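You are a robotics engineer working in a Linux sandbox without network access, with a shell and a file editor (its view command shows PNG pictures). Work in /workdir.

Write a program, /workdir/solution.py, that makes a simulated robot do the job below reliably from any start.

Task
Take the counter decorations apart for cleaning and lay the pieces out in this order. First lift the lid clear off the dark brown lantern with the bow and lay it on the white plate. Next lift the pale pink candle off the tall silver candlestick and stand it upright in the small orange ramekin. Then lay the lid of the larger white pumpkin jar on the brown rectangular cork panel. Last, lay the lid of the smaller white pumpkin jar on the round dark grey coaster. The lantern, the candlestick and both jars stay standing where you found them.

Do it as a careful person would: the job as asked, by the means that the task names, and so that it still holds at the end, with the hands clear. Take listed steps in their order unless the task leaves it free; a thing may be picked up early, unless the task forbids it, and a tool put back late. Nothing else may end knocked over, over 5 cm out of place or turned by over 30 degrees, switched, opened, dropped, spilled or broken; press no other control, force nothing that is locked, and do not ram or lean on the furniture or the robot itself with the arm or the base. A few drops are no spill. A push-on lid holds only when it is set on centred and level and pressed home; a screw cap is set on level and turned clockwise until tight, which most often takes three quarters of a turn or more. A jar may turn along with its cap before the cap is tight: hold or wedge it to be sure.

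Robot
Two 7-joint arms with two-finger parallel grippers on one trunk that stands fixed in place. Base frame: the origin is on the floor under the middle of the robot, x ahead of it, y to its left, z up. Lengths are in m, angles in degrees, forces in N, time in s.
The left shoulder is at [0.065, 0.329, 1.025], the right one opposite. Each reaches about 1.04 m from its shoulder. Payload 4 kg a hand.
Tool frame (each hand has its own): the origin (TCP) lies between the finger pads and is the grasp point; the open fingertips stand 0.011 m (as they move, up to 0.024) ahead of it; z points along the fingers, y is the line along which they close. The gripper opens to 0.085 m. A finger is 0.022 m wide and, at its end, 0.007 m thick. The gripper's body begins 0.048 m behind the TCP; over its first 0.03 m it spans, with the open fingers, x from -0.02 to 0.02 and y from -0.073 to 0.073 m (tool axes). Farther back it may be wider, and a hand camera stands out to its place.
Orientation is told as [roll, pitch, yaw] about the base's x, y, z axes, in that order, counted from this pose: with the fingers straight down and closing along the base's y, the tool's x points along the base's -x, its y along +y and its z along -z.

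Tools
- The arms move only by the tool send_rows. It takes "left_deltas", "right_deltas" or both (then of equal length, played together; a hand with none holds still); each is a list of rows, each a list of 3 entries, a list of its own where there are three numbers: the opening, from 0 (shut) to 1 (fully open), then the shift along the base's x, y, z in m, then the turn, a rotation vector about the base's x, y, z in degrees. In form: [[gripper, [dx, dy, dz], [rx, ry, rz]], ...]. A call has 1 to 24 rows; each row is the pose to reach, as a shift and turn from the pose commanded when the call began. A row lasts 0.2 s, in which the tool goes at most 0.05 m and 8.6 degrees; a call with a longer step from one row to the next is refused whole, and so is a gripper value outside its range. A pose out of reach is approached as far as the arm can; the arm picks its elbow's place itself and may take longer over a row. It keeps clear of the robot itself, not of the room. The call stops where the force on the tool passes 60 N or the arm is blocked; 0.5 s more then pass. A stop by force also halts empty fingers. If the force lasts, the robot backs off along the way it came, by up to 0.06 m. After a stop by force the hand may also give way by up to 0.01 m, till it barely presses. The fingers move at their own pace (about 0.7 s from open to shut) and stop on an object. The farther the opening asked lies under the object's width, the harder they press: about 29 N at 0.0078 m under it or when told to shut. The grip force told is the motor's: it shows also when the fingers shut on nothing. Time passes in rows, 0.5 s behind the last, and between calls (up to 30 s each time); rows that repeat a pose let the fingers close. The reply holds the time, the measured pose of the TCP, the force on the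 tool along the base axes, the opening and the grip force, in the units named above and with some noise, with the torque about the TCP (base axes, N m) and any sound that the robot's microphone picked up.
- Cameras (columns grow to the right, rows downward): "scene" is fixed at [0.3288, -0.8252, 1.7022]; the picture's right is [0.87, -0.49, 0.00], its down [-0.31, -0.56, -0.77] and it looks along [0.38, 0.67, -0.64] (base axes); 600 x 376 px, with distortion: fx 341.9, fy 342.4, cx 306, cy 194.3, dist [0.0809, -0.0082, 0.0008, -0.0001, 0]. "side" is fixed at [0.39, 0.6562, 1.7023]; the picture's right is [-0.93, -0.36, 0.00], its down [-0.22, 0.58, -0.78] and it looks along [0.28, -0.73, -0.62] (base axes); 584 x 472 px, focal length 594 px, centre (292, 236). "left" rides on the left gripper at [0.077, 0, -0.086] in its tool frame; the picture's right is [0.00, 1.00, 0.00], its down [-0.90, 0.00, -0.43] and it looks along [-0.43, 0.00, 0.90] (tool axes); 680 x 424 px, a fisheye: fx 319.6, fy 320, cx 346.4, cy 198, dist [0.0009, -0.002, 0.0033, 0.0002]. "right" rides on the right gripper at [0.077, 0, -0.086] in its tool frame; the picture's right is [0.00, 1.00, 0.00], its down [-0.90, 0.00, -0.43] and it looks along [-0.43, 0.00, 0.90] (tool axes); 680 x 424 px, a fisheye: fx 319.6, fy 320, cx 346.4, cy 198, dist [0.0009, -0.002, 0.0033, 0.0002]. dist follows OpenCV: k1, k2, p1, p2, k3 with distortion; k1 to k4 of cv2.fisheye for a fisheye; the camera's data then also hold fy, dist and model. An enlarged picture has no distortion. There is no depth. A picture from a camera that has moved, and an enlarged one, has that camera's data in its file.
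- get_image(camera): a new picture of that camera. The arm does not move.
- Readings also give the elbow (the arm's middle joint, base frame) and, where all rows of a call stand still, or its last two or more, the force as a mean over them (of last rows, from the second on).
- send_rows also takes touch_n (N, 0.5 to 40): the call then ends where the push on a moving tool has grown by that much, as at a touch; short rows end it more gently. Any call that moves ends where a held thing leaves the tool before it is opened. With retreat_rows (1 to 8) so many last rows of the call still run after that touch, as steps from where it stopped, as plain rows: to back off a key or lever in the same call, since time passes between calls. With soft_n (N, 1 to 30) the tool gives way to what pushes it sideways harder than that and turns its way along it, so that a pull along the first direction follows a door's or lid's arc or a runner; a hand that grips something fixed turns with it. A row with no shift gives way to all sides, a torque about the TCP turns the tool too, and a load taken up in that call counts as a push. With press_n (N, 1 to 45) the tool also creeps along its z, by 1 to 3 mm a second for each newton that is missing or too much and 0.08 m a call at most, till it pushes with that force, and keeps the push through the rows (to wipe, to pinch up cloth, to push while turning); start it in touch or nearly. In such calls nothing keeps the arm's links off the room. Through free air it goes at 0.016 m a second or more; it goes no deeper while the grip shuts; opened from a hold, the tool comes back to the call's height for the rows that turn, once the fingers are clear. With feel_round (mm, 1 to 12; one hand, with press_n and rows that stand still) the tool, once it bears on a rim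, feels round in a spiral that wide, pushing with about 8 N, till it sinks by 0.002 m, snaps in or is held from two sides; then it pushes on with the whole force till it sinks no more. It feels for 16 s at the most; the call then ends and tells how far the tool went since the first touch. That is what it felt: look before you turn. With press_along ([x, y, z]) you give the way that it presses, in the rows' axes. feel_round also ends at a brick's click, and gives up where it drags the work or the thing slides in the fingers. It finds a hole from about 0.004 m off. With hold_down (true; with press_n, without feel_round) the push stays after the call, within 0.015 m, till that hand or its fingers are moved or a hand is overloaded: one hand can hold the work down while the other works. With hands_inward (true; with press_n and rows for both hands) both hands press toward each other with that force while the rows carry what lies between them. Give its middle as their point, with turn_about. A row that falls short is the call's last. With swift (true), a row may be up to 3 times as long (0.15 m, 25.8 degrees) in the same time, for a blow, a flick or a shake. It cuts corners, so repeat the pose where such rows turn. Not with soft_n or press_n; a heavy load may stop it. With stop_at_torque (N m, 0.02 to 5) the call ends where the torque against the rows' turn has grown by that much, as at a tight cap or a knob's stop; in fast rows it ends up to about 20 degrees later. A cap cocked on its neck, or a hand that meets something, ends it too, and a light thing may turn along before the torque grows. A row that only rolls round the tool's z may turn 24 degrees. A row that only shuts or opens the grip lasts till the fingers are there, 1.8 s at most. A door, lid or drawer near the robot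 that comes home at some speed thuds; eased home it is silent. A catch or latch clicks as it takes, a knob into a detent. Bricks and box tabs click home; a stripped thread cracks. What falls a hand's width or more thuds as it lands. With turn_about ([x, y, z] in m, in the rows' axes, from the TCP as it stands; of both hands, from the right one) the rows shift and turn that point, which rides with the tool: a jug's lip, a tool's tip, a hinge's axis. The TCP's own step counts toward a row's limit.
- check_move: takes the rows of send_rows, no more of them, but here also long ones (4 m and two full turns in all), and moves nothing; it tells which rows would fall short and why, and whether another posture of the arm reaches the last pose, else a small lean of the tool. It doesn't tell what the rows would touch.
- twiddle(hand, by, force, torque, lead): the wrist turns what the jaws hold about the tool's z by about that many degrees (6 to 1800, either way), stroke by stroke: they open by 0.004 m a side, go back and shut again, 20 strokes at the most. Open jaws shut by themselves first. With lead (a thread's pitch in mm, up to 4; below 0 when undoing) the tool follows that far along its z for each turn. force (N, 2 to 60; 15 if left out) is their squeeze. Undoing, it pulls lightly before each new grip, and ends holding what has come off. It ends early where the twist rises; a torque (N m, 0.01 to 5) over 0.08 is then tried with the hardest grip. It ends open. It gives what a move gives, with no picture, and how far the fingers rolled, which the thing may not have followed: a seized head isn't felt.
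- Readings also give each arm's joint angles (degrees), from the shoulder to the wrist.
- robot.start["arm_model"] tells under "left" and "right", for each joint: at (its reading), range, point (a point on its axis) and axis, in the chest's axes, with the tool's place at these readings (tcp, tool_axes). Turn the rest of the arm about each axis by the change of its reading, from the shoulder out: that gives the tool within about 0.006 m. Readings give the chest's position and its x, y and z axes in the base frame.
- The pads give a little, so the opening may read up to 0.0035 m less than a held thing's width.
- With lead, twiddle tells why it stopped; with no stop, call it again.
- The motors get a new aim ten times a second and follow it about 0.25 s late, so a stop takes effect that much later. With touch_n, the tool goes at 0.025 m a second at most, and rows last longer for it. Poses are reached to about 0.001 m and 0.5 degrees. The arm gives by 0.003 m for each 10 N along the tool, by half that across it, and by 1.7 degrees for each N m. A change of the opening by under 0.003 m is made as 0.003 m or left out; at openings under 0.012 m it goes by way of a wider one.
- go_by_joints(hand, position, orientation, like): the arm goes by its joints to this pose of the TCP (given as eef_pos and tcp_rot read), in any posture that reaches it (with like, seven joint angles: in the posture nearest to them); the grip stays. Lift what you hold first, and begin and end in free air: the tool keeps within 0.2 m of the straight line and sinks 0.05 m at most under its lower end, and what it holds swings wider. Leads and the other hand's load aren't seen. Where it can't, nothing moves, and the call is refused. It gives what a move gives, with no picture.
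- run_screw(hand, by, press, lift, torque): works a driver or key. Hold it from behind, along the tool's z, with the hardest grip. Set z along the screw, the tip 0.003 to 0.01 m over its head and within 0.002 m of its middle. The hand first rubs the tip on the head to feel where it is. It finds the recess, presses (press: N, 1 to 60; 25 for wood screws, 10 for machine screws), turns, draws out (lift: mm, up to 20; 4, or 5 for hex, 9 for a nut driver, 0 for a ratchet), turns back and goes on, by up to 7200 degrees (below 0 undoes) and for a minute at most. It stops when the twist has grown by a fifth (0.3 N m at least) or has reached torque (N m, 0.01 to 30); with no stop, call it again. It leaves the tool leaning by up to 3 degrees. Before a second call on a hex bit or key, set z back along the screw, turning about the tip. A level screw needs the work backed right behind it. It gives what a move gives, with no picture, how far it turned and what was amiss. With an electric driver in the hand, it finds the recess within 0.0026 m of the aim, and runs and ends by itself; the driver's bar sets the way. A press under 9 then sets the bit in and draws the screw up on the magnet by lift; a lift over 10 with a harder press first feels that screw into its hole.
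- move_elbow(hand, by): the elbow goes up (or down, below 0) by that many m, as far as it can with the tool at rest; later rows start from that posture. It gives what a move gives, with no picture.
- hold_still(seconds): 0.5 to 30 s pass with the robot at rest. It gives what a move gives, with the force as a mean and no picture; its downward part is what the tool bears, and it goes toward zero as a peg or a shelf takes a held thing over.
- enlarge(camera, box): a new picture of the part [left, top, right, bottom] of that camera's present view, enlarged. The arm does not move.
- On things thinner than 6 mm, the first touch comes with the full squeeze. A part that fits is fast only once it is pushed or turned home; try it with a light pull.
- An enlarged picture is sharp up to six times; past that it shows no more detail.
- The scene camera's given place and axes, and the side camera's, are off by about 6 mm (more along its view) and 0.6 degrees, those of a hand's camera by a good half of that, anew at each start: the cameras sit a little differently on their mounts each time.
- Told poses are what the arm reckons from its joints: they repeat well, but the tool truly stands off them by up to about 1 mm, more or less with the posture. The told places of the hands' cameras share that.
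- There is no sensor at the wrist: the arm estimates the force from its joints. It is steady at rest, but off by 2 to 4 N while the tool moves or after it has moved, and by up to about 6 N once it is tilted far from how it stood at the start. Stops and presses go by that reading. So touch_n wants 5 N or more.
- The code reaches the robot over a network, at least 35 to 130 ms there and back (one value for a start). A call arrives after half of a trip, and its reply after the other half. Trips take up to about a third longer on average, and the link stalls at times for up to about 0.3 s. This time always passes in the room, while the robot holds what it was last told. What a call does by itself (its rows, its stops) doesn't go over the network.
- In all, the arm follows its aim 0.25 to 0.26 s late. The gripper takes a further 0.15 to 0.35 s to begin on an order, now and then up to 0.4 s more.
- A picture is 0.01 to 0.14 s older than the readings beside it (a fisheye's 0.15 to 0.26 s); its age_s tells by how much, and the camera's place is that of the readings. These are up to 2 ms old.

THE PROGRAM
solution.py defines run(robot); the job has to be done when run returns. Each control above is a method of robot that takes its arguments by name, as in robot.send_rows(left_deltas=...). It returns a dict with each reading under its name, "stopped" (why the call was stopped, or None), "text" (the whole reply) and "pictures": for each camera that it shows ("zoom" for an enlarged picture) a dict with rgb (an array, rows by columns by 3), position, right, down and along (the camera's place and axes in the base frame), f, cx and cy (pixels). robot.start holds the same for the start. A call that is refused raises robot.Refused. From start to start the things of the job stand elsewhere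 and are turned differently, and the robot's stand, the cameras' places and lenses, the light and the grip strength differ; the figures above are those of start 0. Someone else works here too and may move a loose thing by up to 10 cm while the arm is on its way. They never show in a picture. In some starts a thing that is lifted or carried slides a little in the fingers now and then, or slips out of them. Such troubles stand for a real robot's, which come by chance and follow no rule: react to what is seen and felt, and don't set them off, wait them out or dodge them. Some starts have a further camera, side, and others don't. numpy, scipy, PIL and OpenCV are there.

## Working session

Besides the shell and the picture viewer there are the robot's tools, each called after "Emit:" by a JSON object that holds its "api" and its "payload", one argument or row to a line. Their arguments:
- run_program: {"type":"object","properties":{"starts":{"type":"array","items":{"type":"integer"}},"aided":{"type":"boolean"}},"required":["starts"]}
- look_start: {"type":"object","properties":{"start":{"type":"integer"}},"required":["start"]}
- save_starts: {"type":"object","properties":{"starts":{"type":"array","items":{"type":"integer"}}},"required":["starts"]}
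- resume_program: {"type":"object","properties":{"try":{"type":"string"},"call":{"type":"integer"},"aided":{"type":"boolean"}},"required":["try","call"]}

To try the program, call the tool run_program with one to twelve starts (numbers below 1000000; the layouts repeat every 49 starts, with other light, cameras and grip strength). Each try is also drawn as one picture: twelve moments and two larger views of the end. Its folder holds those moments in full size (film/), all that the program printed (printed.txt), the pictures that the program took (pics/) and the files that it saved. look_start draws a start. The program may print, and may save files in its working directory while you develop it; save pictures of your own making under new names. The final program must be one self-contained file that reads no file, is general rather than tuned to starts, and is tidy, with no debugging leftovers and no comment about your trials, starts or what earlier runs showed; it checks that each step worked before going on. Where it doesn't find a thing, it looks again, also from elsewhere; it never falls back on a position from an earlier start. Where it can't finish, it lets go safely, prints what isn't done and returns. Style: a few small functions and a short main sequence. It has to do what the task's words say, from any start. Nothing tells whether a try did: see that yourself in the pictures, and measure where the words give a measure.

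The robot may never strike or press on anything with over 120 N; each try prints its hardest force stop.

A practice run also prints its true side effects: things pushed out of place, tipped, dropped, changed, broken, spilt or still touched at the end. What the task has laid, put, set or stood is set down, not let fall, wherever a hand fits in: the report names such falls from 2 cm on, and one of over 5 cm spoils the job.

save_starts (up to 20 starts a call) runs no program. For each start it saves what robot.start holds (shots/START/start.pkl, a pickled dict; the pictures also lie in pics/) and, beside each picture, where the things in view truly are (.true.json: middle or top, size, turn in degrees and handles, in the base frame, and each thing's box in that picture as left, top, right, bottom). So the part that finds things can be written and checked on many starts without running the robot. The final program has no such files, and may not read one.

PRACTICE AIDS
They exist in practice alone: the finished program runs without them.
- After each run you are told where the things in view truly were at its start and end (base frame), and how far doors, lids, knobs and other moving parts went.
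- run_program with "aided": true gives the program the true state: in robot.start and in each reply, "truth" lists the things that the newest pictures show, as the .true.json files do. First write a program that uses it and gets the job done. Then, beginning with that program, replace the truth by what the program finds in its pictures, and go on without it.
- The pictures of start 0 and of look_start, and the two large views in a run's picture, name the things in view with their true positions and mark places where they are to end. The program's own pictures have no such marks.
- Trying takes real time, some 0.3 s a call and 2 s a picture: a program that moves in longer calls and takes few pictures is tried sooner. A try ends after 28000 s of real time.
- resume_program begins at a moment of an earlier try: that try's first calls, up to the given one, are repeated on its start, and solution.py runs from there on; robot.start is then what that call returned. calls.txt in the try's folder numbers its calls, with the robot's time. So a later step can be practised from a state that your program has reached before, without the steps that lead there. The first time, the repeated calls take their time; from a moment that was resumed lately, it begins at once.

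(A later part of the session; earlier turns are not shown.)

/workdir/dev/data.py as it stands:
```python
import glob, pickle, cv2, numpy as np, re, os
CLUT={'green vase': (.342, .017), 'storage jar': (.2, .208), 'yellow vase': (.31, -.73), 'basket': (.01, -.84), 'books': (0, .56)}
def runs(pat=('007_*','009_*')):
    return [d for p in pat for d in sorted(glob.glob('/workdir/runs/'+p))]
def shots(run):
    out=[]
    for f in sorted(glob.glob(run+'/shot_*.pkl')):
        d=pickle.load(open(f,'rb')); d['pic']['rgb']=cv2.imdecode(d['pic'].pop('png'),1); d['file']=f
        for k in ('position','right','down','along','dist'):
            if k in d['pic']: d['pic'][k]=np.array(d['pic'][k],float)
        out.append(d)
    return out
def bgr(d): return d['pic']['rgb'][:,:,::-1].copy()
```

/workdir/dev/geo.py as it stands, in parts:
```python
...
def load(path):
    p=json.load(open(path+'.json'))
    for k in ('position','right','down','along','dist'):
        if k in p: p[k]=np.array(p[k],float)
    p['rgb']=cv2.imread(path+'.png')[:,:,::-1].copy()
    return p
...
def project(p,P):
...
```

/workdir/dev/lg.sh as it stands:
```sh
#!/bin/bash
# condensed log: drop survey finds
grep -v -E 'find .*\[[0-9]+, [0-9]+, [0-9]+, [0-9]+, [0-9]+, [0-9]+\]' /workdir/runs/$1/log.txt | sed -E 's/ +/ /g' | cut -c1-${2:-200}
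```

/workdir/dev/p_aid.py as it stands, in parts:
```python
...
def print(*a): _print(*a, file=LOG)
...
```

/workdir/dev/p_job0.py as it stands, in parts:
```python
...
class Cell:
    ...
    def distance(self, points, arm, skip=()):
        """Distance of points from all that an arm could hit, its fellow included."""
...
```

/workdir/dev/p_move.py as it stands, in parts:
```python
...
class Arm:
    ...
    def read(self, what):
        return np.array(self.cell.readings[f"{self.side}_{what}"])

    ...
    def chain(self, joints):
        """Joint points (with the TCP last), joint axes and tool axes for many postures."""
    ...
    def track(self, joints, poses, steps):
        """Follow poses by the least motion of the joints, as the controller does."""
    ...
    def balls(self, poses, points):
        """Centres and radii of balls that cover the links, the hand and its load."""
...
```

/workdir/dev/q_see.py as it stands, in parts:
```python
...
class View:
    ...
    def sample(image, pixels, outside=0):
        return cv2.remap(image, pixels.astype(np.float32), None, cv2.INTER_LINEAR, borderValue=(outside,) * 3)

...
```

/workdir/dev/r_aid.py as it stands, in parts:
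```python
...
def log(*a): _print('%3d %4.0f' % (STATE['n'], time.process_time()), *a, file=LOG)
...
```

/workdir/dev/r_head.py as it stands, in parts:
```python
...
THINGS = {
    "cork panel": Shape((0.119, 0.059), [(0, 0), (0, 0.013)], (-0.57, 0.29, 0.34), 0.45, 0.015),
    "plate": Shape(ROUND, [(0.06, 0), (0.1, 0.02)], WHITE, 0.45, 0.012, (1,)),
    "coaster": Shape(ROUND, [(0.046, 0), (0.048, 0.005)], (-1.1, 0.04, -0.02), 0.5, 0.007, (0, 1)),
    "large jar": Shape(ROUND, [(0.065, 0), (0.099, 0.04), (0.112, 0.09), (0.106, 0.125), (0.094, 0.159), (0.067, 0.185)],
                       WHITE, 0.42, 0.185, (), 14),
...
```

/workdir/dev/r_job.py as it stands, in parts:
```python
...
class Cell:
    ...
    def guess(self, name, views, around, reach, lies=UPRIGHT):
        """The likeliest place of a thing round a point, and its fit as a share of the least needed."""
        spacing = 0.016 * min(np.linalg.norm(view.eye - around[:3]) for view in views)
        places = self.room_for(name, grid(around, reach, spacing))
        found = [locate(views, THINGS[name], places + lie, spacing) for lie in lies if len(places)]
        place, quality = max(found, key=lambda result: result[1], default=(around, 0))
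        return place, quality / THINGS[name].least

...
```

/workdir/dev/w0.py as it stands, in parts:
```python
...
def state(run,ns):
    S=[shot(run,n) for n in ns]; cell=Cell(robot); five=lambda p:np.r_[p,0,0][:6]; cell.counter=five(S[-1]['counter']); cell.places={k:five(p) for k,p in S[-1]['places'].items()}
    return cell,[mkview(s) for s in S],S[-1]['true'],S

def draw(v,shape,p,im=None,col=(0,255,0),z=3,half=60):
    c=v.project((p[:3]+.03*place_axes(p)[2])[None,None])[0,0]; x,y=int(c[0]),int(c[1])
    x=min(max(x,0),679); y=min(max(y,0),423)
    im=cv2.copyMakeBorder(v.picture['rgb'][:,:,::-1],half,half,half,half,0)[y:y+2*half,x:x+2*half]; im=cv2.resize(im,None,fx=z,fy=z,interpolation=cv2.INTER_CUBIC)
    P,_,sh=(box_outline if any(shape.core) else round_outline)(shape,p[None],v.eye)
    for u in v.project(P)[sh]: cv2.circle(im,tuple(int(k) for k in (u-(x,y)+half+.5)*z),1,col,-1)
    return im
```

```bash
cd /workdir/runs; python3 - <<'P'
import re,glob,os
import numpy as np
for d in sorted(glob.glob('0*')):
    f=d+'/log.txt'
    if not os.path.exists(f) or d<'022': continue
    rows=[]
    for l in open(f):
        m=re.search(r'HOLD (?:[\d. ]+)?(lantern lid|candle|large lid|small lid) \[([^\]]*)\] tilt ([\d.]+) w ([\d.]+)',l)
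        if m:
            v=np.array(m[2].split(),float)*1e3
            rows.append('%s:%s(%.0f,%.0f|t%s|w%.1f)'%(l.split()[0],m[1][:3],v[0],v[2],m[3][:-2],float(m[4])*1e3))
    print(d[:3]+d[9:],' '.join(rows))
P
```

```text
02221 
0225 
02250 
02253 
02256 
02258 
02261 
02263 
0230 31:lan(-17,36|t0|w42.9) 57:can(-16,2|t0|w25.5) 84:lar(-56,33|t0|w0.0) 118:lar(-23,18|t7|w21.6) 128:lar(-31,20|t0|w40.5) 144:sma(-24,17|t7|w21.6) 155:sma(-29,20|t0|w40.5)
0241 31:lan(-17,36|t0|w43.2) 57:can(-50,10|t2|w19.2)
0244 31:lan(-19,34|t1|w42.9) 57:can(-18,0|t1|w25.2) 83:lar(-24,16|t6|w21.9) 93:lar(-30,18|t0|w40.5) 109:sma(-24,17|t6|w21.9) 119:sma(-28,18|t0|w39.6)
02453 31:lan(-17,35|t0|w43.0) 32:lan(-17,40|t2|w39.9) 36:lan(-32,75|t0|w9.1)
02455 31:lan(-36,71|t0|w5.2) 65:lan(-18,35|t1|w42.4) 91:can(-18,2|t0|w24.4) 118:lar(-23,17|t6|w22.4) 128:lar(-30,19|t0|w40.3) 144:sma(-23,16|t7|w21.6) 154:sma(-28,17|t0|w40.8)
02459 31:lan(-16,36|t0|w43.3) 57:can(-16,-0|t0|w24.8) 84:lar(-25,16|t6|w22.1) 94:lar(-30,18|t0|w39.9) 110:sma(-24,18|t6|w22.1) 120:sma(-28,19|t0|w39.9)
02462 31:lan(-17,35|t0|w42.9) 32:lan(-17,40|t2|w39.5) 57:can(-28,2|t1|w23.2) 83:lar(-22,16|t8|w21.7) 93:lar(-30,19|t0|w39.5) 109:sma(-24,17|t7|w22.0) 110:sma(-244,57|t6|w0.0)
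0247 31:lan(-18,34|t0|w43.7) 58:can(-12,1|t0|w25.5) 68:can(-14,-5|t0|w42.7) 84:lar(-24,18|t6|w22.4) 94:lar(-30,21|t0|w40.3) 110:sma(-24,18|t6|w22.0) 120:sma(-26,21|t0|w39.9)
0248 31:lan(-17,35|t0|w43.2) 58:can(-13,2|t0|w25.7) 68:can(-14,-8|t0|w43.2) 85:lar(-24,18|t7|w21.9) 95:lar(-30,19|t0|w39.9) 111:sma(-24,18|t6|w21.9) 121:sma(-30,20|t0|w39.9)
0251 31:lan(-17,35|t0|w43.2) 36:lan(-30,70|t1|w0.0) 78:lan(-19,35|t1|w42.8) 104:can(-18,-0|t1|w25.2) 132:lar(-24,17|t7|w21.6) 142:lar(-29,20|t0|w40.4) 158:sma(-64,36|t0|w0.0) 192:sma(-23,16|t7|w21.2) 202:sma(-28,19|t0|w40.0)
02553 31:lan(-17,35|t0|w43.0) 57:can(-18,0|t0|w25.2) 84:lar(-68,34|t0|w0.0) 118:lar(-23,16|t8|w20.6) 128:lar(-30,18|t0|w38.8) 144:sma(-24,17|t6|w22.0) 145:sma(-285,-2|t136|w0.0) 146:sma(-280,11|t130|w0.0)
02562 31:lan(-18,34|t1|w43.3) 57:can(-14,-0|t0|w25.5) 58:can(-14,-3|t0|w25.5) 84:lar(-24,17|t8|w22.0) 94:lar(-32,20|t0|w41.4) 110:sma(-24,17|t6|w22.0) 120:sma(-29,19|t0|w41.4)
0262 31:lan(-16,38|t0|w42.9) 33:lan(-32,71|t3|w55.1) 57:can(-14,-3|t0|w25.1) 59:can(-377,104|t95|w37.3) 60:can(-374,149|t95|w37.3) 83:lar(-22,20|t7|w22.1) 85:lar(-291,-40|t138|w33.7) 86:lar(-290,-34|t137|w33.7) 108:sma(-22,21|t7|w22.1) 110:sma(-234,20|t76|w34.0) 111:sma(-249,60|t125|w34.0)
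02710 31:lan(-17,35|t0|w43.3) 32:lan(-18,41|t1|w39.8) 33:lan(-88,183|t7|w55.0) 56:can(-16,1|t1|w25.0) 57:can(-51,8|t1|w37.1) 83:lar(-24,17|t7|w21.5) 85:lar(-229,124|t8|w33.5) 108:sma(-24,16|t7|w21.5) 110:sma(-320,-81|t134|w33.5) 111:sma(-1300,-40|t0|w33.5)
02711 31:lan(-17,36|t0|w42.8) 33:lan(-76,192|t6|w55.3) 56:can(-17,1|t0|w24.9) 58:can(-324,150|t95|w37.2) 82:lar(-24,16|t6|w22.0) 88:lar(-29,18|t0|w42.0) 107:sma(-24,18|t6|w22.0) 109:sma(-226,114|t0|w34.0)
02712 31:lan(-16,36|t0|w42.9) 33:lan(-79,182|t6|w55.0) 56:can(-16,2|t0|w25.0) 57:can(-52,8|t0|w37.8) 83:lar(-24,17|t7|w22.1) 85:lar(-292,-74|t141|w34.6) 86:lar(-288,-56|t125|w34.6) 108:sma(-24,17|t6|w22.1) 114:sma(-29,19|t0|w41.9)
02713 31:lan(-18,34|t0|w43.2) 32:lan(-20,38|t2|w41.3) 33:lan(-132,300|t9|w55.0) 56:can(-14,-0|t0|w25.6) 57:can(-49,4|t0|w36.8) 83:lar(-24,17|t7|w21.8) 85:lar(-221,82|t0|w33.6) 108:sma(-68,34|t0|w0.0)
02714 31:lan(-16,36|t0|w42.8) 33:lan(-1281,757|t25|w55.2) 34:lan(-1292,787|t0|w55.2) 56:can(-14,2|t1|w25.6) 57:can(-49,7|t0|w36.7) 83:lar(-24,18|t6|w22.1) 85:lar(-261,-10|t112|w34.0) 86:lar(-298,-76|t127|w34.0) 108:sma(-24,18|t6|w22.1) 110:sma(-243,25|t104|w34.0) 111:sma(-265,9|t123|w34.0)
0273 31:lan(-17,36|t0|w43.1) 33:lan(-81,285|t165|w55.7) 34:lan(-79,291|t178|w55.7) 56:can(-16,4|t0|w25.2) 57:can(-51,10|t0|w37.5) 83:lar(-22,18|t7|w22.1) 85:lar(-229,94|t0|w33.6) 108:sma(-24,18|t6|w22.1) 110:sma(-544,-158|t141|w33.9) 111:sma(-1559,-602|t130|w33.9)
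0276 31:lan(-18,36|t0|w43.1) 33:lan(-127,229|t7|w55.2) 56:can(-40,13|t2|w20.5) 80:lar(-23,18|t6|w22.4) 82:lar(-326,-177|t6|w34.1) 105:sma(-23,20|t6|w22.0) 107:sma(-236,92|t6|w34.1)
0279 31:lan(-16,36|t0|w42.8) 33:lan(-95,217|t7|w55.2) 57:can(-13,3|t0|w25.5) 59:can(-401,93|t95|w36.7) 83:lar(-24,18|t6|w22.1) 85:lar(-206,87|t0|w33.9) 108:sma(-24,18|t6|w22.1) 110:sma(-196,102|t4|w33.9)
02916 31:lan(-16,36|t0|w42.8) 57:can(-17,1|t0|w25.6) 130:can(-19,-5|t1|w25.2) 157:lar(-22,17|t8|w21.6) 167:lar(-30,19|t0|w40.4) 183:sma(-23,18|t8|w21.6) 194:sma(-27,21|t0|w40.4)
02917 31:lan(-16,37|t0|w42.8) 57:can(-18,1|t0|w24.9) 68:can(-19,-2|t0|w43.1) 131:can(-19,-5|t0|w24.3) 389:can(-18,0|t1|w25.3)
02918 31:lan(-18,35|t0|w43.3) 57:can(-18,0|t0|w24.8) 276:lar(-24,16|t7|w21.5) 286:lar(-30,17|t0|w42.2) 302:sma(-24,18|t6|w21.8) 312:sma(-28,20|t0|w42.2)
02919 31:lan(-18,33|t0|w43.2) 36:lan(-20,39|t0|w40.0) 57:can(-17,2|t1|w25.1) 85:lar(-24,16|t7|w21.6) 95:lar(-30,19|t0|w40.5) 111:sma(-23,17|t7|w21.6) 121:sma(-29,18|t0|w40.5)
02920 31:lan(-19,35|t0|w43.2) 32:lan(-23,39|t2|w39.1) 57:can(-16,2|t0|w24.9) 84:lar(-25,18|t5|w22.3) 94:lar(-32,20|t0|w41.5) 110:sma(-23,18|t6|w22.0) 120:sma(-27,21|t0|w41.5)
02922 31:lan(-17,36|t0|w43.3) 57:can(-19,1|t0|w25.2) 85:lar(-23,17|t6|w22.1) 86:lar(-180,95|t0|w0.0) 128:lar(-24,21|t6|w22.1) 129:lar(-143,125|t0|w0.0) 171:lar(-64,46|t0|w0.0) 213:lar(-24,21|t7|w20.8) 218:lar(-28,22|t7|w20.8) 223:lar(-34,26|t0|w40.7) 239:sma(-24,17|t6|w22.1) 249:sma(-28,19|t0|w41.6)
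02923 31:lan(-17,34|t1|w43.3) 57:can(-17,2|t1|w25.2) 84:lar(-23,18|t7|w21.6) 94:lar(-30,21|t0|w41.6) 110:sma(-35,25|t6|w21.1) 119:sma(-40,26|t0|w41.6)
02924 31:lan(-15,36|t0|w42.9) 57:can(-16,4|t0|w24.9) 130:can(-58,11|t1|w17.2) 191:can(-41,8|t2|w20.0) 252:can(-17,-0|t0|w24.4) 253:can(-22,0|t3|w23.5) 263:can(-23,-2|t0|w42.9) 325:can(-17,-0|t1|w24.4) 398:can(-17,2|t1|w24.9)
02925 31:lan(-17,35|t0|w43.1) 57:can(-17,1|t0|w24.9) 84:lar(-24,17|t6|w22.1) 94:lar(-28,19|t0|w42.0) 110:sma(-25,18|t6|w22.1) 120:sma(-28,19|t0|w40.9)
02926 31:lan(-17,36|t0|w42.8) 32:lan(-16,38|t1|w41.5) 57:can(-16,3|t0|w25.1) 140:can(-17,1|t1|w24.5) 306:can(-21,1|t1|w23.6) 333:lar(-23,18|t7|w21.7) 343:lar(-29,21|t0|w41.5) 359:sma(-24,18|t7|w21.7) 369:sma(-28,19|t0|w40.9)
02927 31:lan(-17,36|t0|w42.9) 57:can(-16,2|t1|w24.9) 84:lar(-23,17|t7|w21.6) 94:lar(-30,21|t0|w40.5) 110:sma(-23,18|t7|w21.9) 111:sma(-279,-16|t129|w0.0) 112:sma(-280,-8|t127|w0.0)
02928 31:lan(-16,36|t0|w43.1) 57:can(-17,2|t0|w24.9) 159:lar(-24,17|t5|w22.4) 169:lar(-29,20|t0|w40.9) 185:sma(-24,18|t6|w22.1) 194:sma(-44,26|t0|w42.0)
03022 8:lar(-25,21|t6|w22.1) 11:lar(-27,24|t0|w40.7)
03122 8:lar(-23,20|t6|w22.1) 12:lar(-28,24|t0|w40.7)
03225 9:lan(-18,38|t0|w41.7) 25:lan(-17,35|t0|w43.1) 94:lar(-21,23|t7|w22.1) 100:lar(-28,25|t0|w42.0) 109:lar(-21,22|t7|w22.1) 115:lar(-26,23|t0|w40.9) 124:lar(-15,25|t9|w21.3) 130:lar(-22,27|t0|w39.5) 139:lar(-18,21|t7|w21.3) 145:lar(-24,21|t0|w39.5) 154:lar(-15,22|t7|w21.6) 160:lar(-20,22|t0|w39.5) 170:sma(-22,22|t6|w22.1) 175:sma(-27,24|t0|w42.0) 184:sma(-21,22|t7|w22.1) 190:sma(-26,22|t0|w40.9) 199:sma(-15,25|t8|w21.3) 205:sma(-21,26|t0|w39.5) 214:sma(-18,21|t8|w21.3) 220:sma(-23,21|t0|w39.5) 229:sma(-16,22|t7|w21.3) 234:sma(-44,22|t0|w39.5)
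03320 31:lan(-18,35|t0|w43.2) 54:can(-17,4|t1|w24.9) 82:lar(-18,16|t8|w22.0) 88:lar(-20,15|t7|w21.5)
03429 31:lan(-17,35|t0|w43.3) 54:can(-16,0|t1|w25.0) 79:lar(-19,15|t8|w21.8)
03430 31:lan(-18,36|t0|w43.3) 54:can(-18,-0|t0|w24.8) 79:lar(-18,14|t8|w21.6) 103:sma(-220,64|t137|w0.0) 104:sma(-222,64|t139|w0.0)
03527 81:sma(431,-426|t127|w0.0)
03627 
03727 47:sma(-1,63|t127|w19.5) 48:sma(-0,65|t76|w18.9) 95:sma(-18,16|t7|w21.6)
03830 60:sma(-1,70|t126|w17.6) 110:sma(4,73|t122|w16.4)
04030 60:sma(-2,71|t127|w16.8) 63:sma(-1,71|t38|w16.0) 64:sma(-2,70|t34|w16.0) 108:sma(-17,14|t8|w21.6)
04153 129:sma(-0,65|t130|w18.9) 130:sma(-0,66|t84|w18.5) 131:sma(-0,68|t25|w17.5)
04253 46:sma(-1,64|t131|w19.2) 47:sma(-0,66|t82|w18.9) 48:sma(-1,68|t28|w17.8) 93:sma(-14,9|t2|w22.0)
04331 31:lan(-18,36|t0|w43.2) 54:can(-12,0|t0|w25.9) 79:lar(-18,16|t8|w21.6)
04332 31:lan(-18,36|t0|w43.2) 54:can(-17,0|t1|w24.8) 79:lar(-19,12|t8|w22.0) 108:sma(-19,15|t7|w21.6)
04333 31:lan(-20,35|t1|w42.8) 54:can(-17,0|t0|w24.9) 79:lar(-18,14|t8|w21.7)
04334 31:lan(-17,36|t0|w43.1) 54:can(-17,3|t0|w24.8) 85:lar(-19,16|t8|w22.0)
04335 31:lan(-18,35|t0|w43.2) 32:lan(-89,202|t9|w0.0) 74:lan(-25,32|t1|w40.8) 75:lan(-26,91|t8|w0.0) 117:lan(-24,32|t8|w40.8) 124:lan(-26,30|t2|w40.4) 140:can(-36,5|t2|w21.2) 178:can(-17,1|t0|w24.8) 203:lar(-61,23|t0|w0.0) 237:lar(-21,14|t7|w21.6)
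04378 31:lan(-18,35|t0|w43.2) 32:lan(-53,273|t151|w11.6) 33:lan(-48,296|t176|w0.0) 74:lan(-29,39|t180|w0.0) 142:lan(-30,39|t180|w0.0) 207:lan(-31,38|t180|w0.0)
```

```bash
cd /workdir/dev; cat w0.py | head -50; python3 - <<'P'
import pickle,cv2,numpy as np
ims=[]
for run,n,box in [('043_start31',7,(200,60,500,330)),('043_start31',9,(190,60,490,330)),('043_start78',29,(190,60,490,330)),('043_start78',30,(190,60,490,330))]:
    s=pickle.load(open('/workdir/runs/%s/shot_%02d.pkl'%(run,n),'rb'))
    im=cv2.imdecode(s['pic']['png'],1)[...,::-1]
    ims.append(cv2.resize(im[box[1]:box[3],box[0]:box[2]],None,fx=2.2,fy=2.2,interpolation=cv2.INTER_CUBIC))
cv2.imwrite('o.png',np.vstack([np.hstack(ims[:2]),np.hstack(ims[2:])]))
P
```

```text
import sys,time; sys.path.insert(0,'/workdir/dev')
from data import *; from mont import mont
np.set_printoptions(precision=3,suppress=True,linewidth=180)
exec(open('/workdir/dev/clean.py').read())
class robot: start=pickle.load(open('/workdir/shots/0/start.pkl','rb'))
def shot(run,n):
    d=pickle.load(open('/workdir/runs/%s/shot_%02d.pkl'%(run,n),'rb')); d['pic']['rgb']=cv2.imdecode(d['pic'].pop('png'),1)
    for k in ('position','right','down','along','dist'): d['pic'][k]=np.array(d['pic'][k],float)
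    return d
def mkview(s,mount=None):
    c=s['cam']; return View(s['pic'],np.array(s['read'][c+'_eef_pos']),Rotation.from_euler('xyz',s['read'][c+'_tcp_rot'],degrees=True).as_matrix()@FINGERS_DOWN,s['mount'] if mount is None else mount)
def state(run,ns):
    S=[shot(run,n) for n in ns]; cell=Cell(robot); five=lambda p:np.r_[p,0,0][:6]; cell.counter=five(S[-1]['counter']); cell.places={k:five(p) for k,p in S[-1]['places'].items()}
    return cell,[mkview(s) for s in S],S[-1]['true'],S

def draw(v,shape,p,im=None,col=(0,255,0),z=3,half=60):
    c=v.project((p[:3]+.03*place_axes(p)[2])[None,None])[0,0]; x,y=int(c[0]),int(c[1])
    x=min(max(x,0),679); y=min(max(y,0),423)
    im=cv2.copyMakeBorder(v.picture['rgb'][:,:,::-1],half,half,half,half,0)[y:y+2*half,x:x+2*half]; im=cv2.resize(im,None,fx=z,fy=z,interpolation=cv2.INTER_CUBIC)
    P,_,sh=(box_outline if any(shape.core) else round_outline)(shape,p[None],v.eye)
    for u in v.project(P)[sh]: cv2.circle(im,tuple(int(k) for k in (u-(x,y)+half+.5)*z),1,col,-1)
    return im
```

View /workdir/dev/o.png

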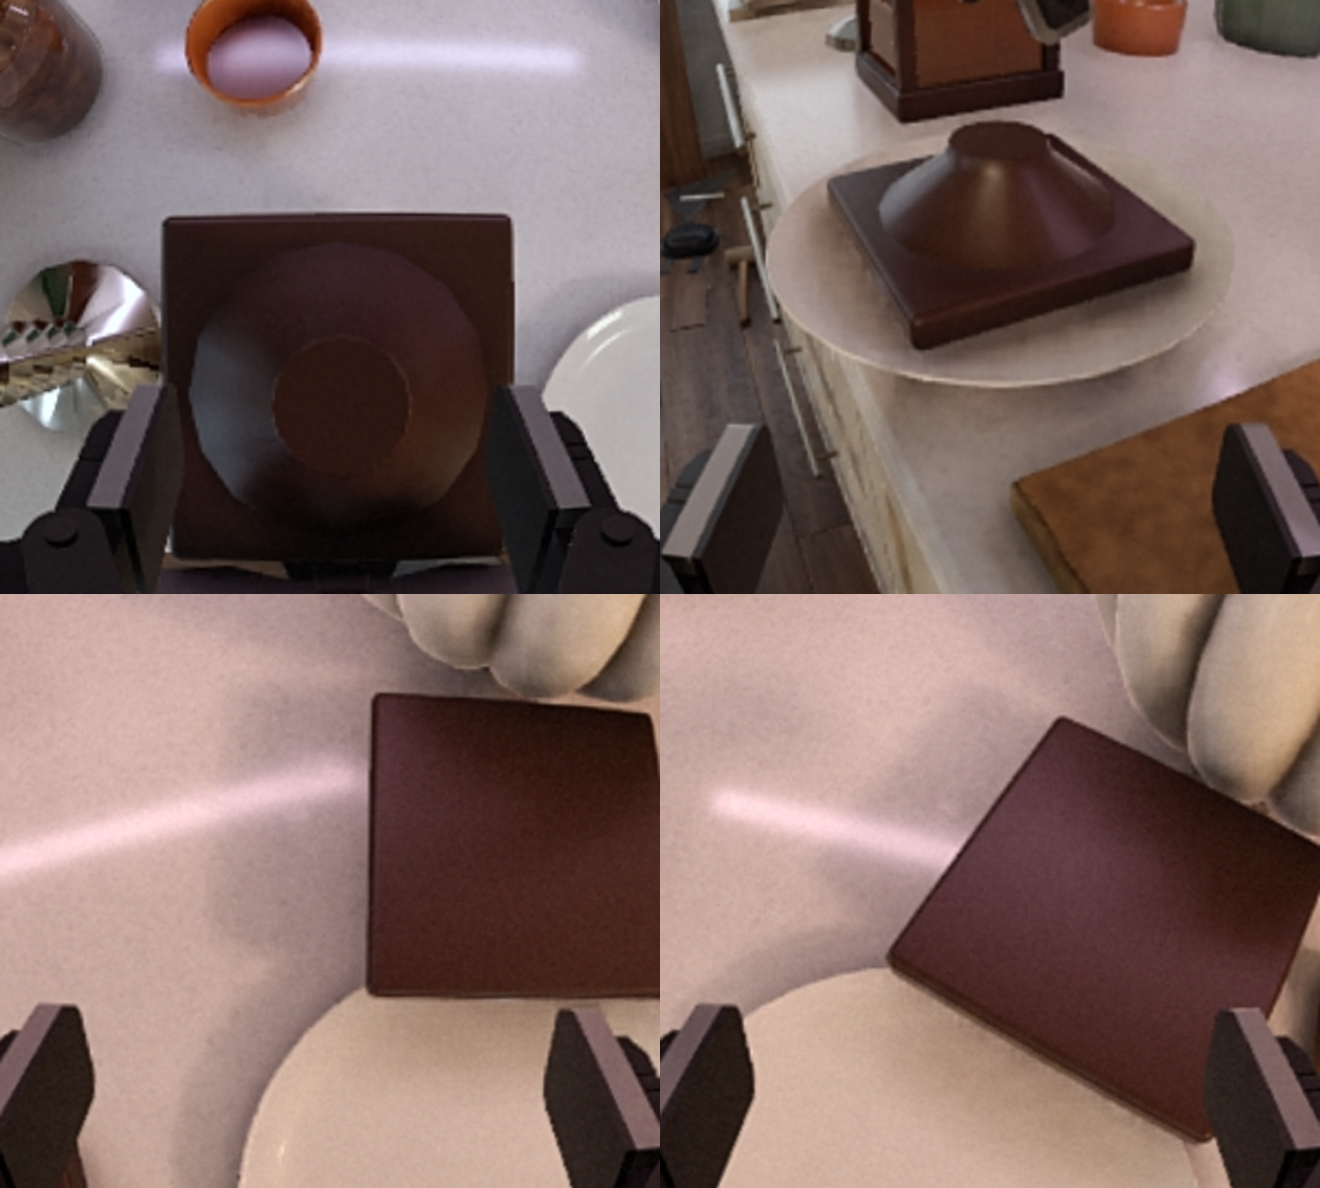

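```bash
cd /workdir/dev; cat > w26.py <<'P'
from w0 import *
ims=[]
for run,n in [('043_start35',49),('043_start35',50),('043_start35',58),('043_start35',59),('043_start35',46),('043_start35',37)]:
    cell,(v,),T,S=state(run,[n]); name={59:'small lid',46:'cork panel',37:'candle'}.get(n,'coaster'); p=cell.places[name].copy()
    p,share=cell.guess(name,[v],p,0.02); print(n,share,p, v.sample(v.colour,v.project(p[None,None,:3]+(0,0,.005))))
    ims.append(draw(v,THINGS[name],p,z=2,half=110))
cv2.imwrite('o.png',np.vstack([np.hstack(ims[:3]),np.hstack(ims[3:])]))
P
python3 w26.py; for r in 31 32 33 34; do ./lg.sh 043_start$r | grep -E 'watch|confirm|touch' | cut -d' ' -f3- | tr '\n' '|' | sed -E 's/\[[0-9]+\] //g; s/True //g'; echo; done
```

```text
49 0.5658420125573008 [ 0.543 -0.421  0.915  0.     0.     0.   ] [[[-0.481 -0.04   0.005]]]
50 0.5198685765026423 [ 0.544 -0.422  0.915  0.     0.     0.   ] [[[-0.137 -0.047 -0.027]]]
58 0.6042976350474097 [ 0.543 -0.421  0.915  0.     0.     0.   ] [[[-0.811 -0.027 -0.011]]]
59 1.1926739253180576 [ 0.538 -0.408  0.922 -1.622  0.     0.   ] [[[-0.073 -0.02  -0.008]]]
46 1.0008004820467487 [ 0.602 -0.23   0.915 -6.084  0.     0.   ] [[[-0.083  0.004 -0.032]]]
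37 0.920169706799687 [0.77  0.163 0.919 0.    0.    0.   ] [[[-0.664  0.388  0.31 ]]]
31 confirm lantern lid 7 ok q 0.51 err [ 0.1 -0.2 0. ]|34 watch plate share 0.85 err [-0.9 -0.8 0. ]|34 touch dz 2.5 w 0.0432|35 watch lantern lid share 1.92 err [ 3. 3.4 -2. ]|37 confirm candle 10 ok q 0.36 err [ 0.2 -0.1 0. ]|39 watch ramekin share 3.02 err [-0.8 1.3 0. ]|39 touch dz 1.2 w 0.0257|40 watch candle share 0.99 err [-0.3 0.2 0. ]|43 confirm large lid 13 ok q 0.32 err [-1.8 0.5 0. ]|46 watch cork panel share 1.24 err [-1.2 0.3 0. ]|46 touch dz 2.4 w 0.0216|48 watch large lid share 1.30 err [1.1 1.4 0. ]|54 confirm small lid 16 ok q 0.32 err [-0.9 -1.7 0. ]|watch coaster share 1.46 err [-0.2 3.6 0. ]|touch dz 0.2 w 0.0216|watch small lid share 1.02 err [-0.7 1.7 0. ]|
32 confirm lantern lid 7 ok q 0.50 err [-0.1 -0.4 0. ]|35 watch plate share 1.08 err [-0.3 -1.3 0. ]|35 touch dz 2.4 w 0.0432|36 watch lantern lid share 1.71 err [ 2.7 2.4 -2. ]|39 confirm candle 10 ok q 0.48 err [2.9 0.9 0. ]|42 watch ramekin share 3.02 err [ 2.2 -3.8 0. ]|42 touch dz 0.1 w 0.0248|42 watch candle share 0.84 err [ 1.2 -1.6 0. ]|45 confirm large lid 13 ok q 0.28 err [ 0.9 -4. 0. ]|49 watch cork panel share 1.09 err [ 0.5 -2.3 0. ]|49 touch dz 1.2 w 0.0216|50 watch large lid share 1.15 err [-0.4 -2.5 0. ]|56 confirm small lid 16 ok q 0.32 err [-0.8 -3.3 0. ]|watch coaster share 0.83 err [-0.9 0.6 0. ]|touch dz 1.6 w 0.0216|watch small lid share 1.50 err [-1.2 1.2 0. ]|
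31 confirm lantern lid 7 ok q 0.52 err [ 0.6 -0.7 0. ]|35 watch plate share 1.20 err [0.6 0.1 0. ]|35 touch dz 2.3 w 0.0428|35 watch lantern lid share 1.77 err [ 3.4 4.1 -2. ]|39 confirm candle 10 ok q 0.43 err [1.1 0.2 0. ]|42 watch ramekin share 2.19 err [1.6 1.1 0. ]|42 touch dz 0.2 w 0.0249|43 watch candle share 0.87 err [1. 2.8 0. ]|48 confirm large lid 13 ok q 0.28 err [-0.9 1. 0. ]|52 watch cork panel share 1.08 err [ 3.4 -0.6 0. ]|52 touch dz 3.6 w 0.0217|53 watch large lid share 1.23 err [2.7 0. 0. ]|58 confirm small lid 16 ok q 0.33 err [-0.6 -0.9 0. ]|watch coaster share 0.87 err [2.8 0.5 0. ]|touch dz 0.1 w 0.0217|watch small lid share 0.96 err [2.9 1. 0. ]|
31 confirm lantern lid 7 ok q 0.49 err [0.2 0.4 0. ]|34 watch plate share 1.17 err [-1. 1.2 0. ]|34 touch dz 2.9 w 0.0431|35 watch lantern lid share 1.81 err [ 1.8 5.2 -2. ]|38 confirm candle 10 ok q 0.49 err [-2.1 0.8 0. ]|41 watch ramekin share 2.59 err [-0.4 0.5 0. ]|41 touch dz 1.1 w 0.0248|41 watch candle share 0.83 err [ 14. -12.4 0. ]|42 watch candle share 0.79 err [ 15. -13.1 0. ]|43 watch candle share 0.69 err [0.1 2. 0. ]|47 confirm large lid 15 ok q 0.29 err [-2. 2.2 0. ]|51 watch cork panel share 0.98 err [ 1.1 -0.4 0. ]|51 touch dz 2.0 w 0.0217|52 watch large lid share 1.15 err [-1. 0.6 0. ]|confirm small lid 18 ok q 0.34 err [-1.7 2.4 0. ]|watch coaster share 0.90 err [1.3 0.2 0. ]|touch dz -0.1 w 0.0217|watch small lid share 1.00 err [1. 1.2 0. ]|
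```

View /workdir/dev/o.png

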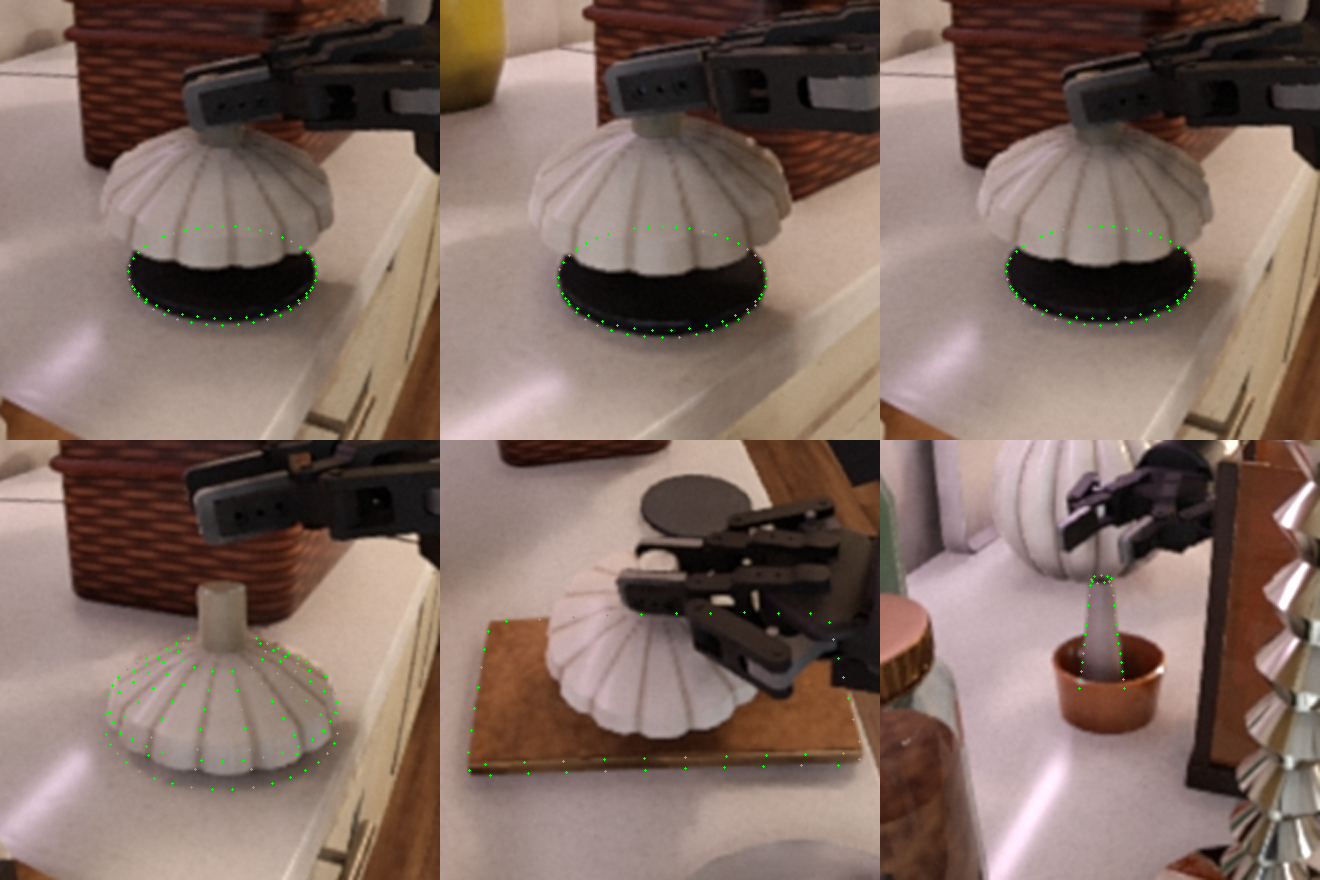

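```bash
cd /workdir/dev; grep -h -E "blocked" /workdir/runs/0*/log.txt | cut -c1-200 | head; grep -l blocked /workdir/runs/0*/log.txt; sed -n '184,188p' /workdir/runs/043_start35/calls.txt; cat > w27.py <<'P'
from w0 import *
for run,n in [('043_start35',35),('043_start35',36),('043_start35',37),('043_start35',10),('043_start31',11),('043_start32',11),('043_start33',11),('043_start34',11)]:
    cell,(v,),T,S=state(run,[n]); r=S[0]['read']; cell.readings.update(r); a=cell.arms['right']
    pts=a.chain(np.radians(a.read('joint angles'))[None])[0][0]
    print(run,n,a.pose,'\n  joints',r['right_joint angles'],'elbow',r['right_elbow'],'wrist',pts[5],'counter front',cell.counter[0]-.305)
P
python3 w27.py
```

```text
 67   35   stopped stopped in row 2 (right hand): the arm was blocked; the commanded pose is now th
 67   35 PRINT Trouble: the right arm fell short: stopped in row 2 (right hand): the arm was blocked; the commanded pose is now the measured one.
186   93   stopped stopped in row 5 (right hand): the arm was blocked (upper arm on something outsi
/workdir/runs/024_start1/log.txt
/workdir/runs/043_start35/log.txt
184 398.5 s send_rows
185 402.7 s send_rows
186 404.1 s send_rows
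187 406.3 s send_rows
188 407.8 s send_rows
043_start35 35 [ 0.557  0.315  1.322 39.703 76.7   -0.023] 
  joints [36.9, 37.5, -50.5, 58.0, 91.7, 42.4, -66.3] elbow [0.266, -0.1849, 1.3622] wrist [0.326 0.122 1.393] counter front 0.4811337255029065
043_start35 36 [ 0.763  0.175  1.052 74.607 81.4   -0.09 ] 
  joints [-0.5, 91.9, -109.4, 51.3, 53.5, 34.1, 49.2] elbow [0.481, -0.347, 1.017] wrist [ 0.682 -0.12   1.098] counter front 0.4811337255029065
043_start35 37 [ 0.76   0.171  1.057 75.396 81.1    0.046] 
  joints [-1.1, 90.7, -107.9, 51.0, 50.3, 34.8, 50.6] elbow [0.48, -0.3519, 1.0261] wrist [ 0.683 -0.125  1.105] counter front 0.4811337255029065
043_start35 10 [ 0.3   -0.329  1.3   -0.    59.8    0.   ] 
  joints [29.0, -46.2, -2.4, 109.5, 28.1, 64.4, -31.2] elbow [-0.2031, -0.4819, 1.3159] wrist [ 0.033 -0.33   1.456] counter front 0.4811337255029065
043_start31 11 [ 0.867  0.253  1.049 58.612 81.101 -0.155] 
  joints [21.1, 87.5, -109.1, 16.2, 54.2, 27.6, 54.0] elbow [0.457, -0.1921, 1.0488] wrist [ 0.708 -0.008  1.097] counter front 0.5298186288254012
043_start32 11 [ 0.787  0.219  1.053 72.769 74.001  0.221] 
  joints [9.7, 85.8, -106.8, 34.1, 55.2, 41.2, 47.1] elbow [0.4761, -0.2731, 1.0622] wrist [ 0.699 -0.065  1.138] counter front 0.4792099757031782
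043_start33 11 [ 0.885  0.076  1.053  7.247 75.706  0.42 ] 
  joints [21.0, 62.4, -37.5, 54.9, 122.5, 43.4, -101.6] elbow [0.409, -0.203, 1.2231] wrist [0.587 0.038 1.129] counter front 0.4800835283744617
043_start34 11 [ 0.834  0.271  1.051 61.557 76.305  0.355] 
  joints [20.7, 85.1, -103.8, 20.3, 58.9, 31.1, 42.9] elbow [0.4562, -0.1943, 1.0673] wrist [0.691 0.006 1.124] counter front 0.47836421686487857
```

View /workdir/runs/043_start35/film.png

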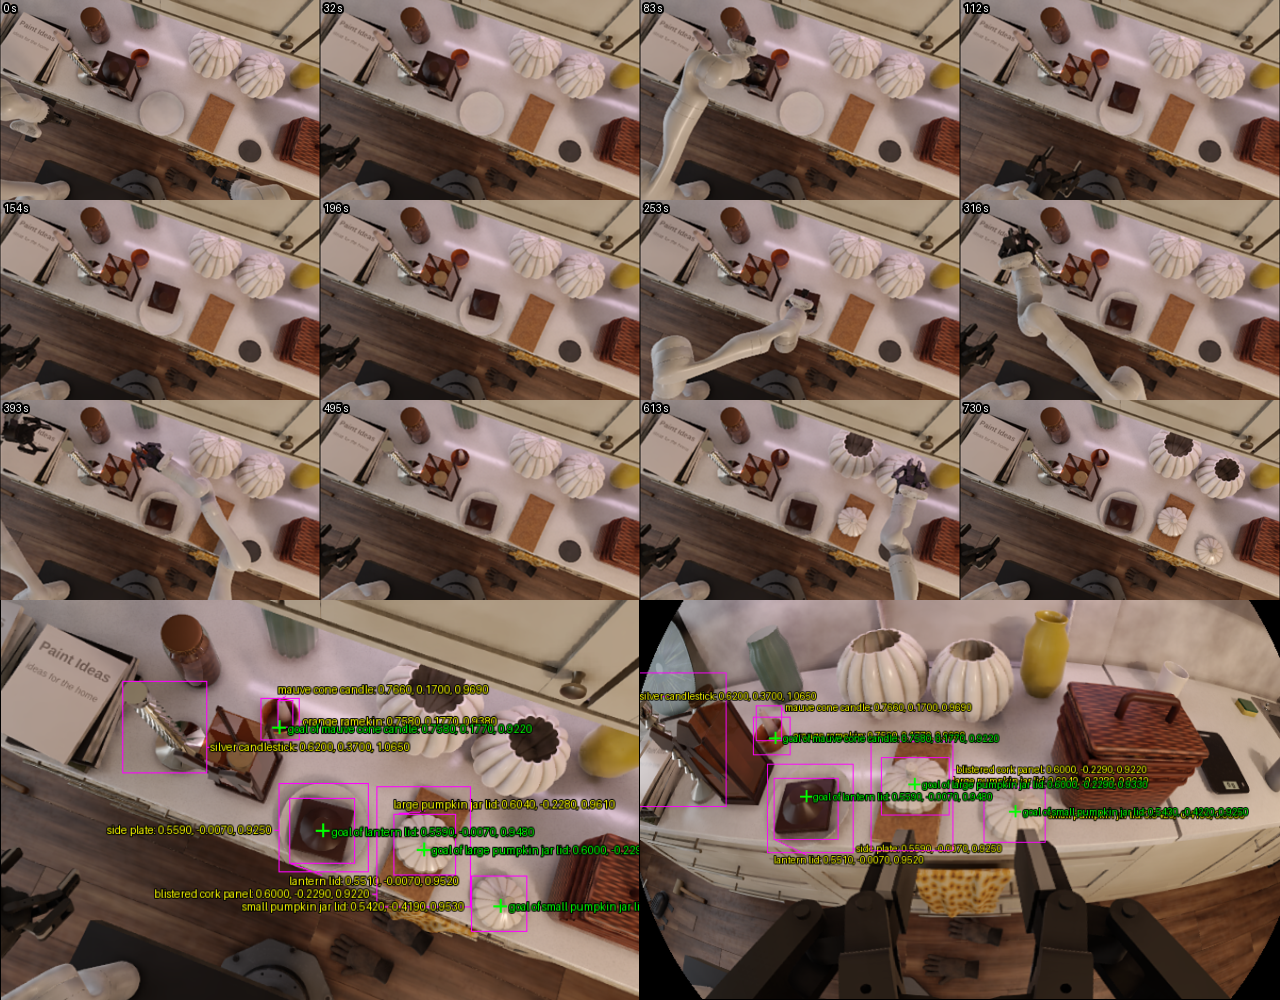

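```bash
cd /workdir/dev; cat > w27.py <<'P'
from w0 import *
cell,(v,),T,S=state('043_start35',[36]); r=S[0]['read']; cell.readings.update(r); a=cell.arms['right']
print(np.degrees(a.limits).round())
j=np.radians(a.read('joint angles'))[None]
for z in (1.052,1.03,1.0025,0.985):
    p=np.array([[0.7642,0.1663,z,74.85,81.6,-.6]]); j,pts,m=a.track(j,p,4); c,rad=a.balls(p,pts); g=(cell.distance(c,a,'ramekin')-rad)[0]
    print(z,np.degrees(j[0]).round(),pts[0,3],g[:9].round(3))
print(a.points, a.axes, np.degrees(a.zero))
P
python3 w27.py; for r in /workdir/runs/0{22,24,25,29,34,43}_*; do python3 - $r <<'P'
import sys,glob,pickle
r=sys.argv[1]; m=[]
for f in sorted(glob.glob(r+'/shot_*.pkl')):
    try: d=pickle.load(open(f,'rb'))['read']
    except Exception: continue
    for s in('left','right'): m.append((d[s+'_elbow'][2],d[s+'_elbow'][0],s,f[-6:-4]))
if m and min(m)[0]<1.09: print(r[-11:],[ (round(x[0],3),round(x[1],2),x[2],x[3]) for x in sorted(m)[:2]])
P
done
```

```text
[[-175.  175.]
 [-126.  126.]
 [-175.  175.]
 [   2.  145.]
 [-175.  175.]
 [-117.  117.]
 [-175.  175.]]
1.052 [  -1.   92. -110.   52.   53.   35.   50.] [ 0.48  -0.354  1.014] [0.186 0.125 0.073 0.049 0.057 0.064 0.091 0.104 0.118]
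1.03 [  -2.   94. -110.   52.   54.   34.   52.] [ 0.479 -0.355  0.998] [0.183 0.119 0.063 0.033 0.043 0.046 0.059 0.085 0.097]
1.0025 [  -2.   97. -110.   53.   54.   33.   54.] [ 0.478 -0.356  0.979] [0.18  0.113 0.052 0.014 0.025 0.024 0.035 0.047 0.058]
0.985 [  -2.   99. -111.   53.   54.   33.   56.] [ 0.476 -0.356  0.966] [0.178 0.11  0.046 0.001 0.012 0.009 0.02  0.031 0.042]
[[ 0.06  -0.33   0.896]
 [ 0.055 -0.332  1.025]
 [ 0.079 -0.419  1.215]
 [ 0.106 -0.498  1.408]
 [ 0.282 -0.389  1.429]
 [ 0.373 -0.336  1.439]
 [ 0.373 -0.336  1.271]
 [ 0.373 -0.335  1.129]] [[ 0.     0.     1.   ]
 [ 0.942  0.336  0.   ]
 [-0.143  0.402 -0.905]
 [-0.489  0.766  0.417]
 [-0.861 -0.5   -0.089]
 [-0.503  0.865  0.001]
 [ 0.    -0.001  1.   ]] [ -70.34   25.24 -101.68   89.81   24.75   95.11  149.85]
/024_start1 [(1.018, 0.21, 'right', '08'), (1.018, 0.21, 'right', '09')]
/024_start4 [(1.009, 0.19, 'right', '08'), (1.009, 0.19, 'right', '09')]
024_start53 [(1.032, 0.18, 'right', '08'), (1.206, -0.16, 'left', '10')]
024_start55 [(1.055, 0.24, 'right', '16'), (1.055, 0.24, 'right', '17')]
024_start59 [(1.012, 0.2, 'right', '08'), (1.012, 0.2, 'right', '09')]
024_start62 [(1.034, 0.26, 'right', '09'), (1.034, 0.26, 'right', '10')]
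/024_start7 [(1.005, 0.48, 'right', '14'), (1.085, 0.48, 'right', '13')]
/025_start1 [(1.006, 0.22, 'right', '18'), (1.006, 0.22, 'right', '19')]
025_start53 [(1.032, 0.19, 'right', '09'), (1.032, 0.19, 'right', '10')]
025_start62 [(1.03, 0.27, 'right', '08'), (1.03, 0.27, 'right', '09')]
029_start16 [(1.021, 0.2, 'right', '08'), (1.021, 0.2, 'right', '09')]
029_start17 [(1.029, 0.22, 'right', '08'), (1.029, 0.22, 'right', '09')]
029_start18 [(1.048, 0.22, 'right', '09'), (1.048, 0.22, 'right', '10')]
029_start19 [(0.998, 0.2, 'right', '08'), (0.999, 0.2, 'right', '09')]
029_start20 [(1.038, 0.24, 'right', '09'), (1.038, 0.24, 'right', '10')]
029_start22 [(1.004, 0.22, 'right', '08'), (1.004, 0.22, 'right', '09')]
029_start23 [(1.021, 0.2, 'right', '08'), (1.021, 0.2, 'right', '09')]
029_start24 [(1.04, 0.22, 'right', '08'), (1.04, 0.22, 'right', '09')]
029_start25 [(1.019, 0.23, 'right', '08'), (1.019, 0.23, 'right', '09')]
029_start26 [(1.046, 0.22, 'right', '08'), (1.046, 0.22, 'right', '09')]
029_start27 [(1.067, 0.21, 'right', '08'), (1.067, 0.21, 'right', '09')]
029_start28 [(1.064, 0.24, 'right', '08'), (1.064, 0.24, 'right', '09')]
034_start29 [(0.941, 0.24, 'right', '09'), (0.993, 0.14, 'left', '11')]
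034_start30 [(0.984, 0.19, 'right', '08'), (0.986, 0.12, 'left', '11')]
043_start31 [(0.995, 0.2, 'right', '08'), (1.003, 0.21, 'right', '09')]
043_start32 [(0.971, 0.19, 'right', '08'), (0.98, 0.22, 'right', '09')]
043_start33 [(0.969, 0.18, 'right', '08'), (1.016, 0.21, 'right', '09')]
043_start34 [(0.975, 0.19, 'right', '08'), (0.987, 0.1, 'left', '13')]
043_start35 [(0.914, 0.24, 'right', '27'), (0.92, 0.2, 'right', '26')]
```

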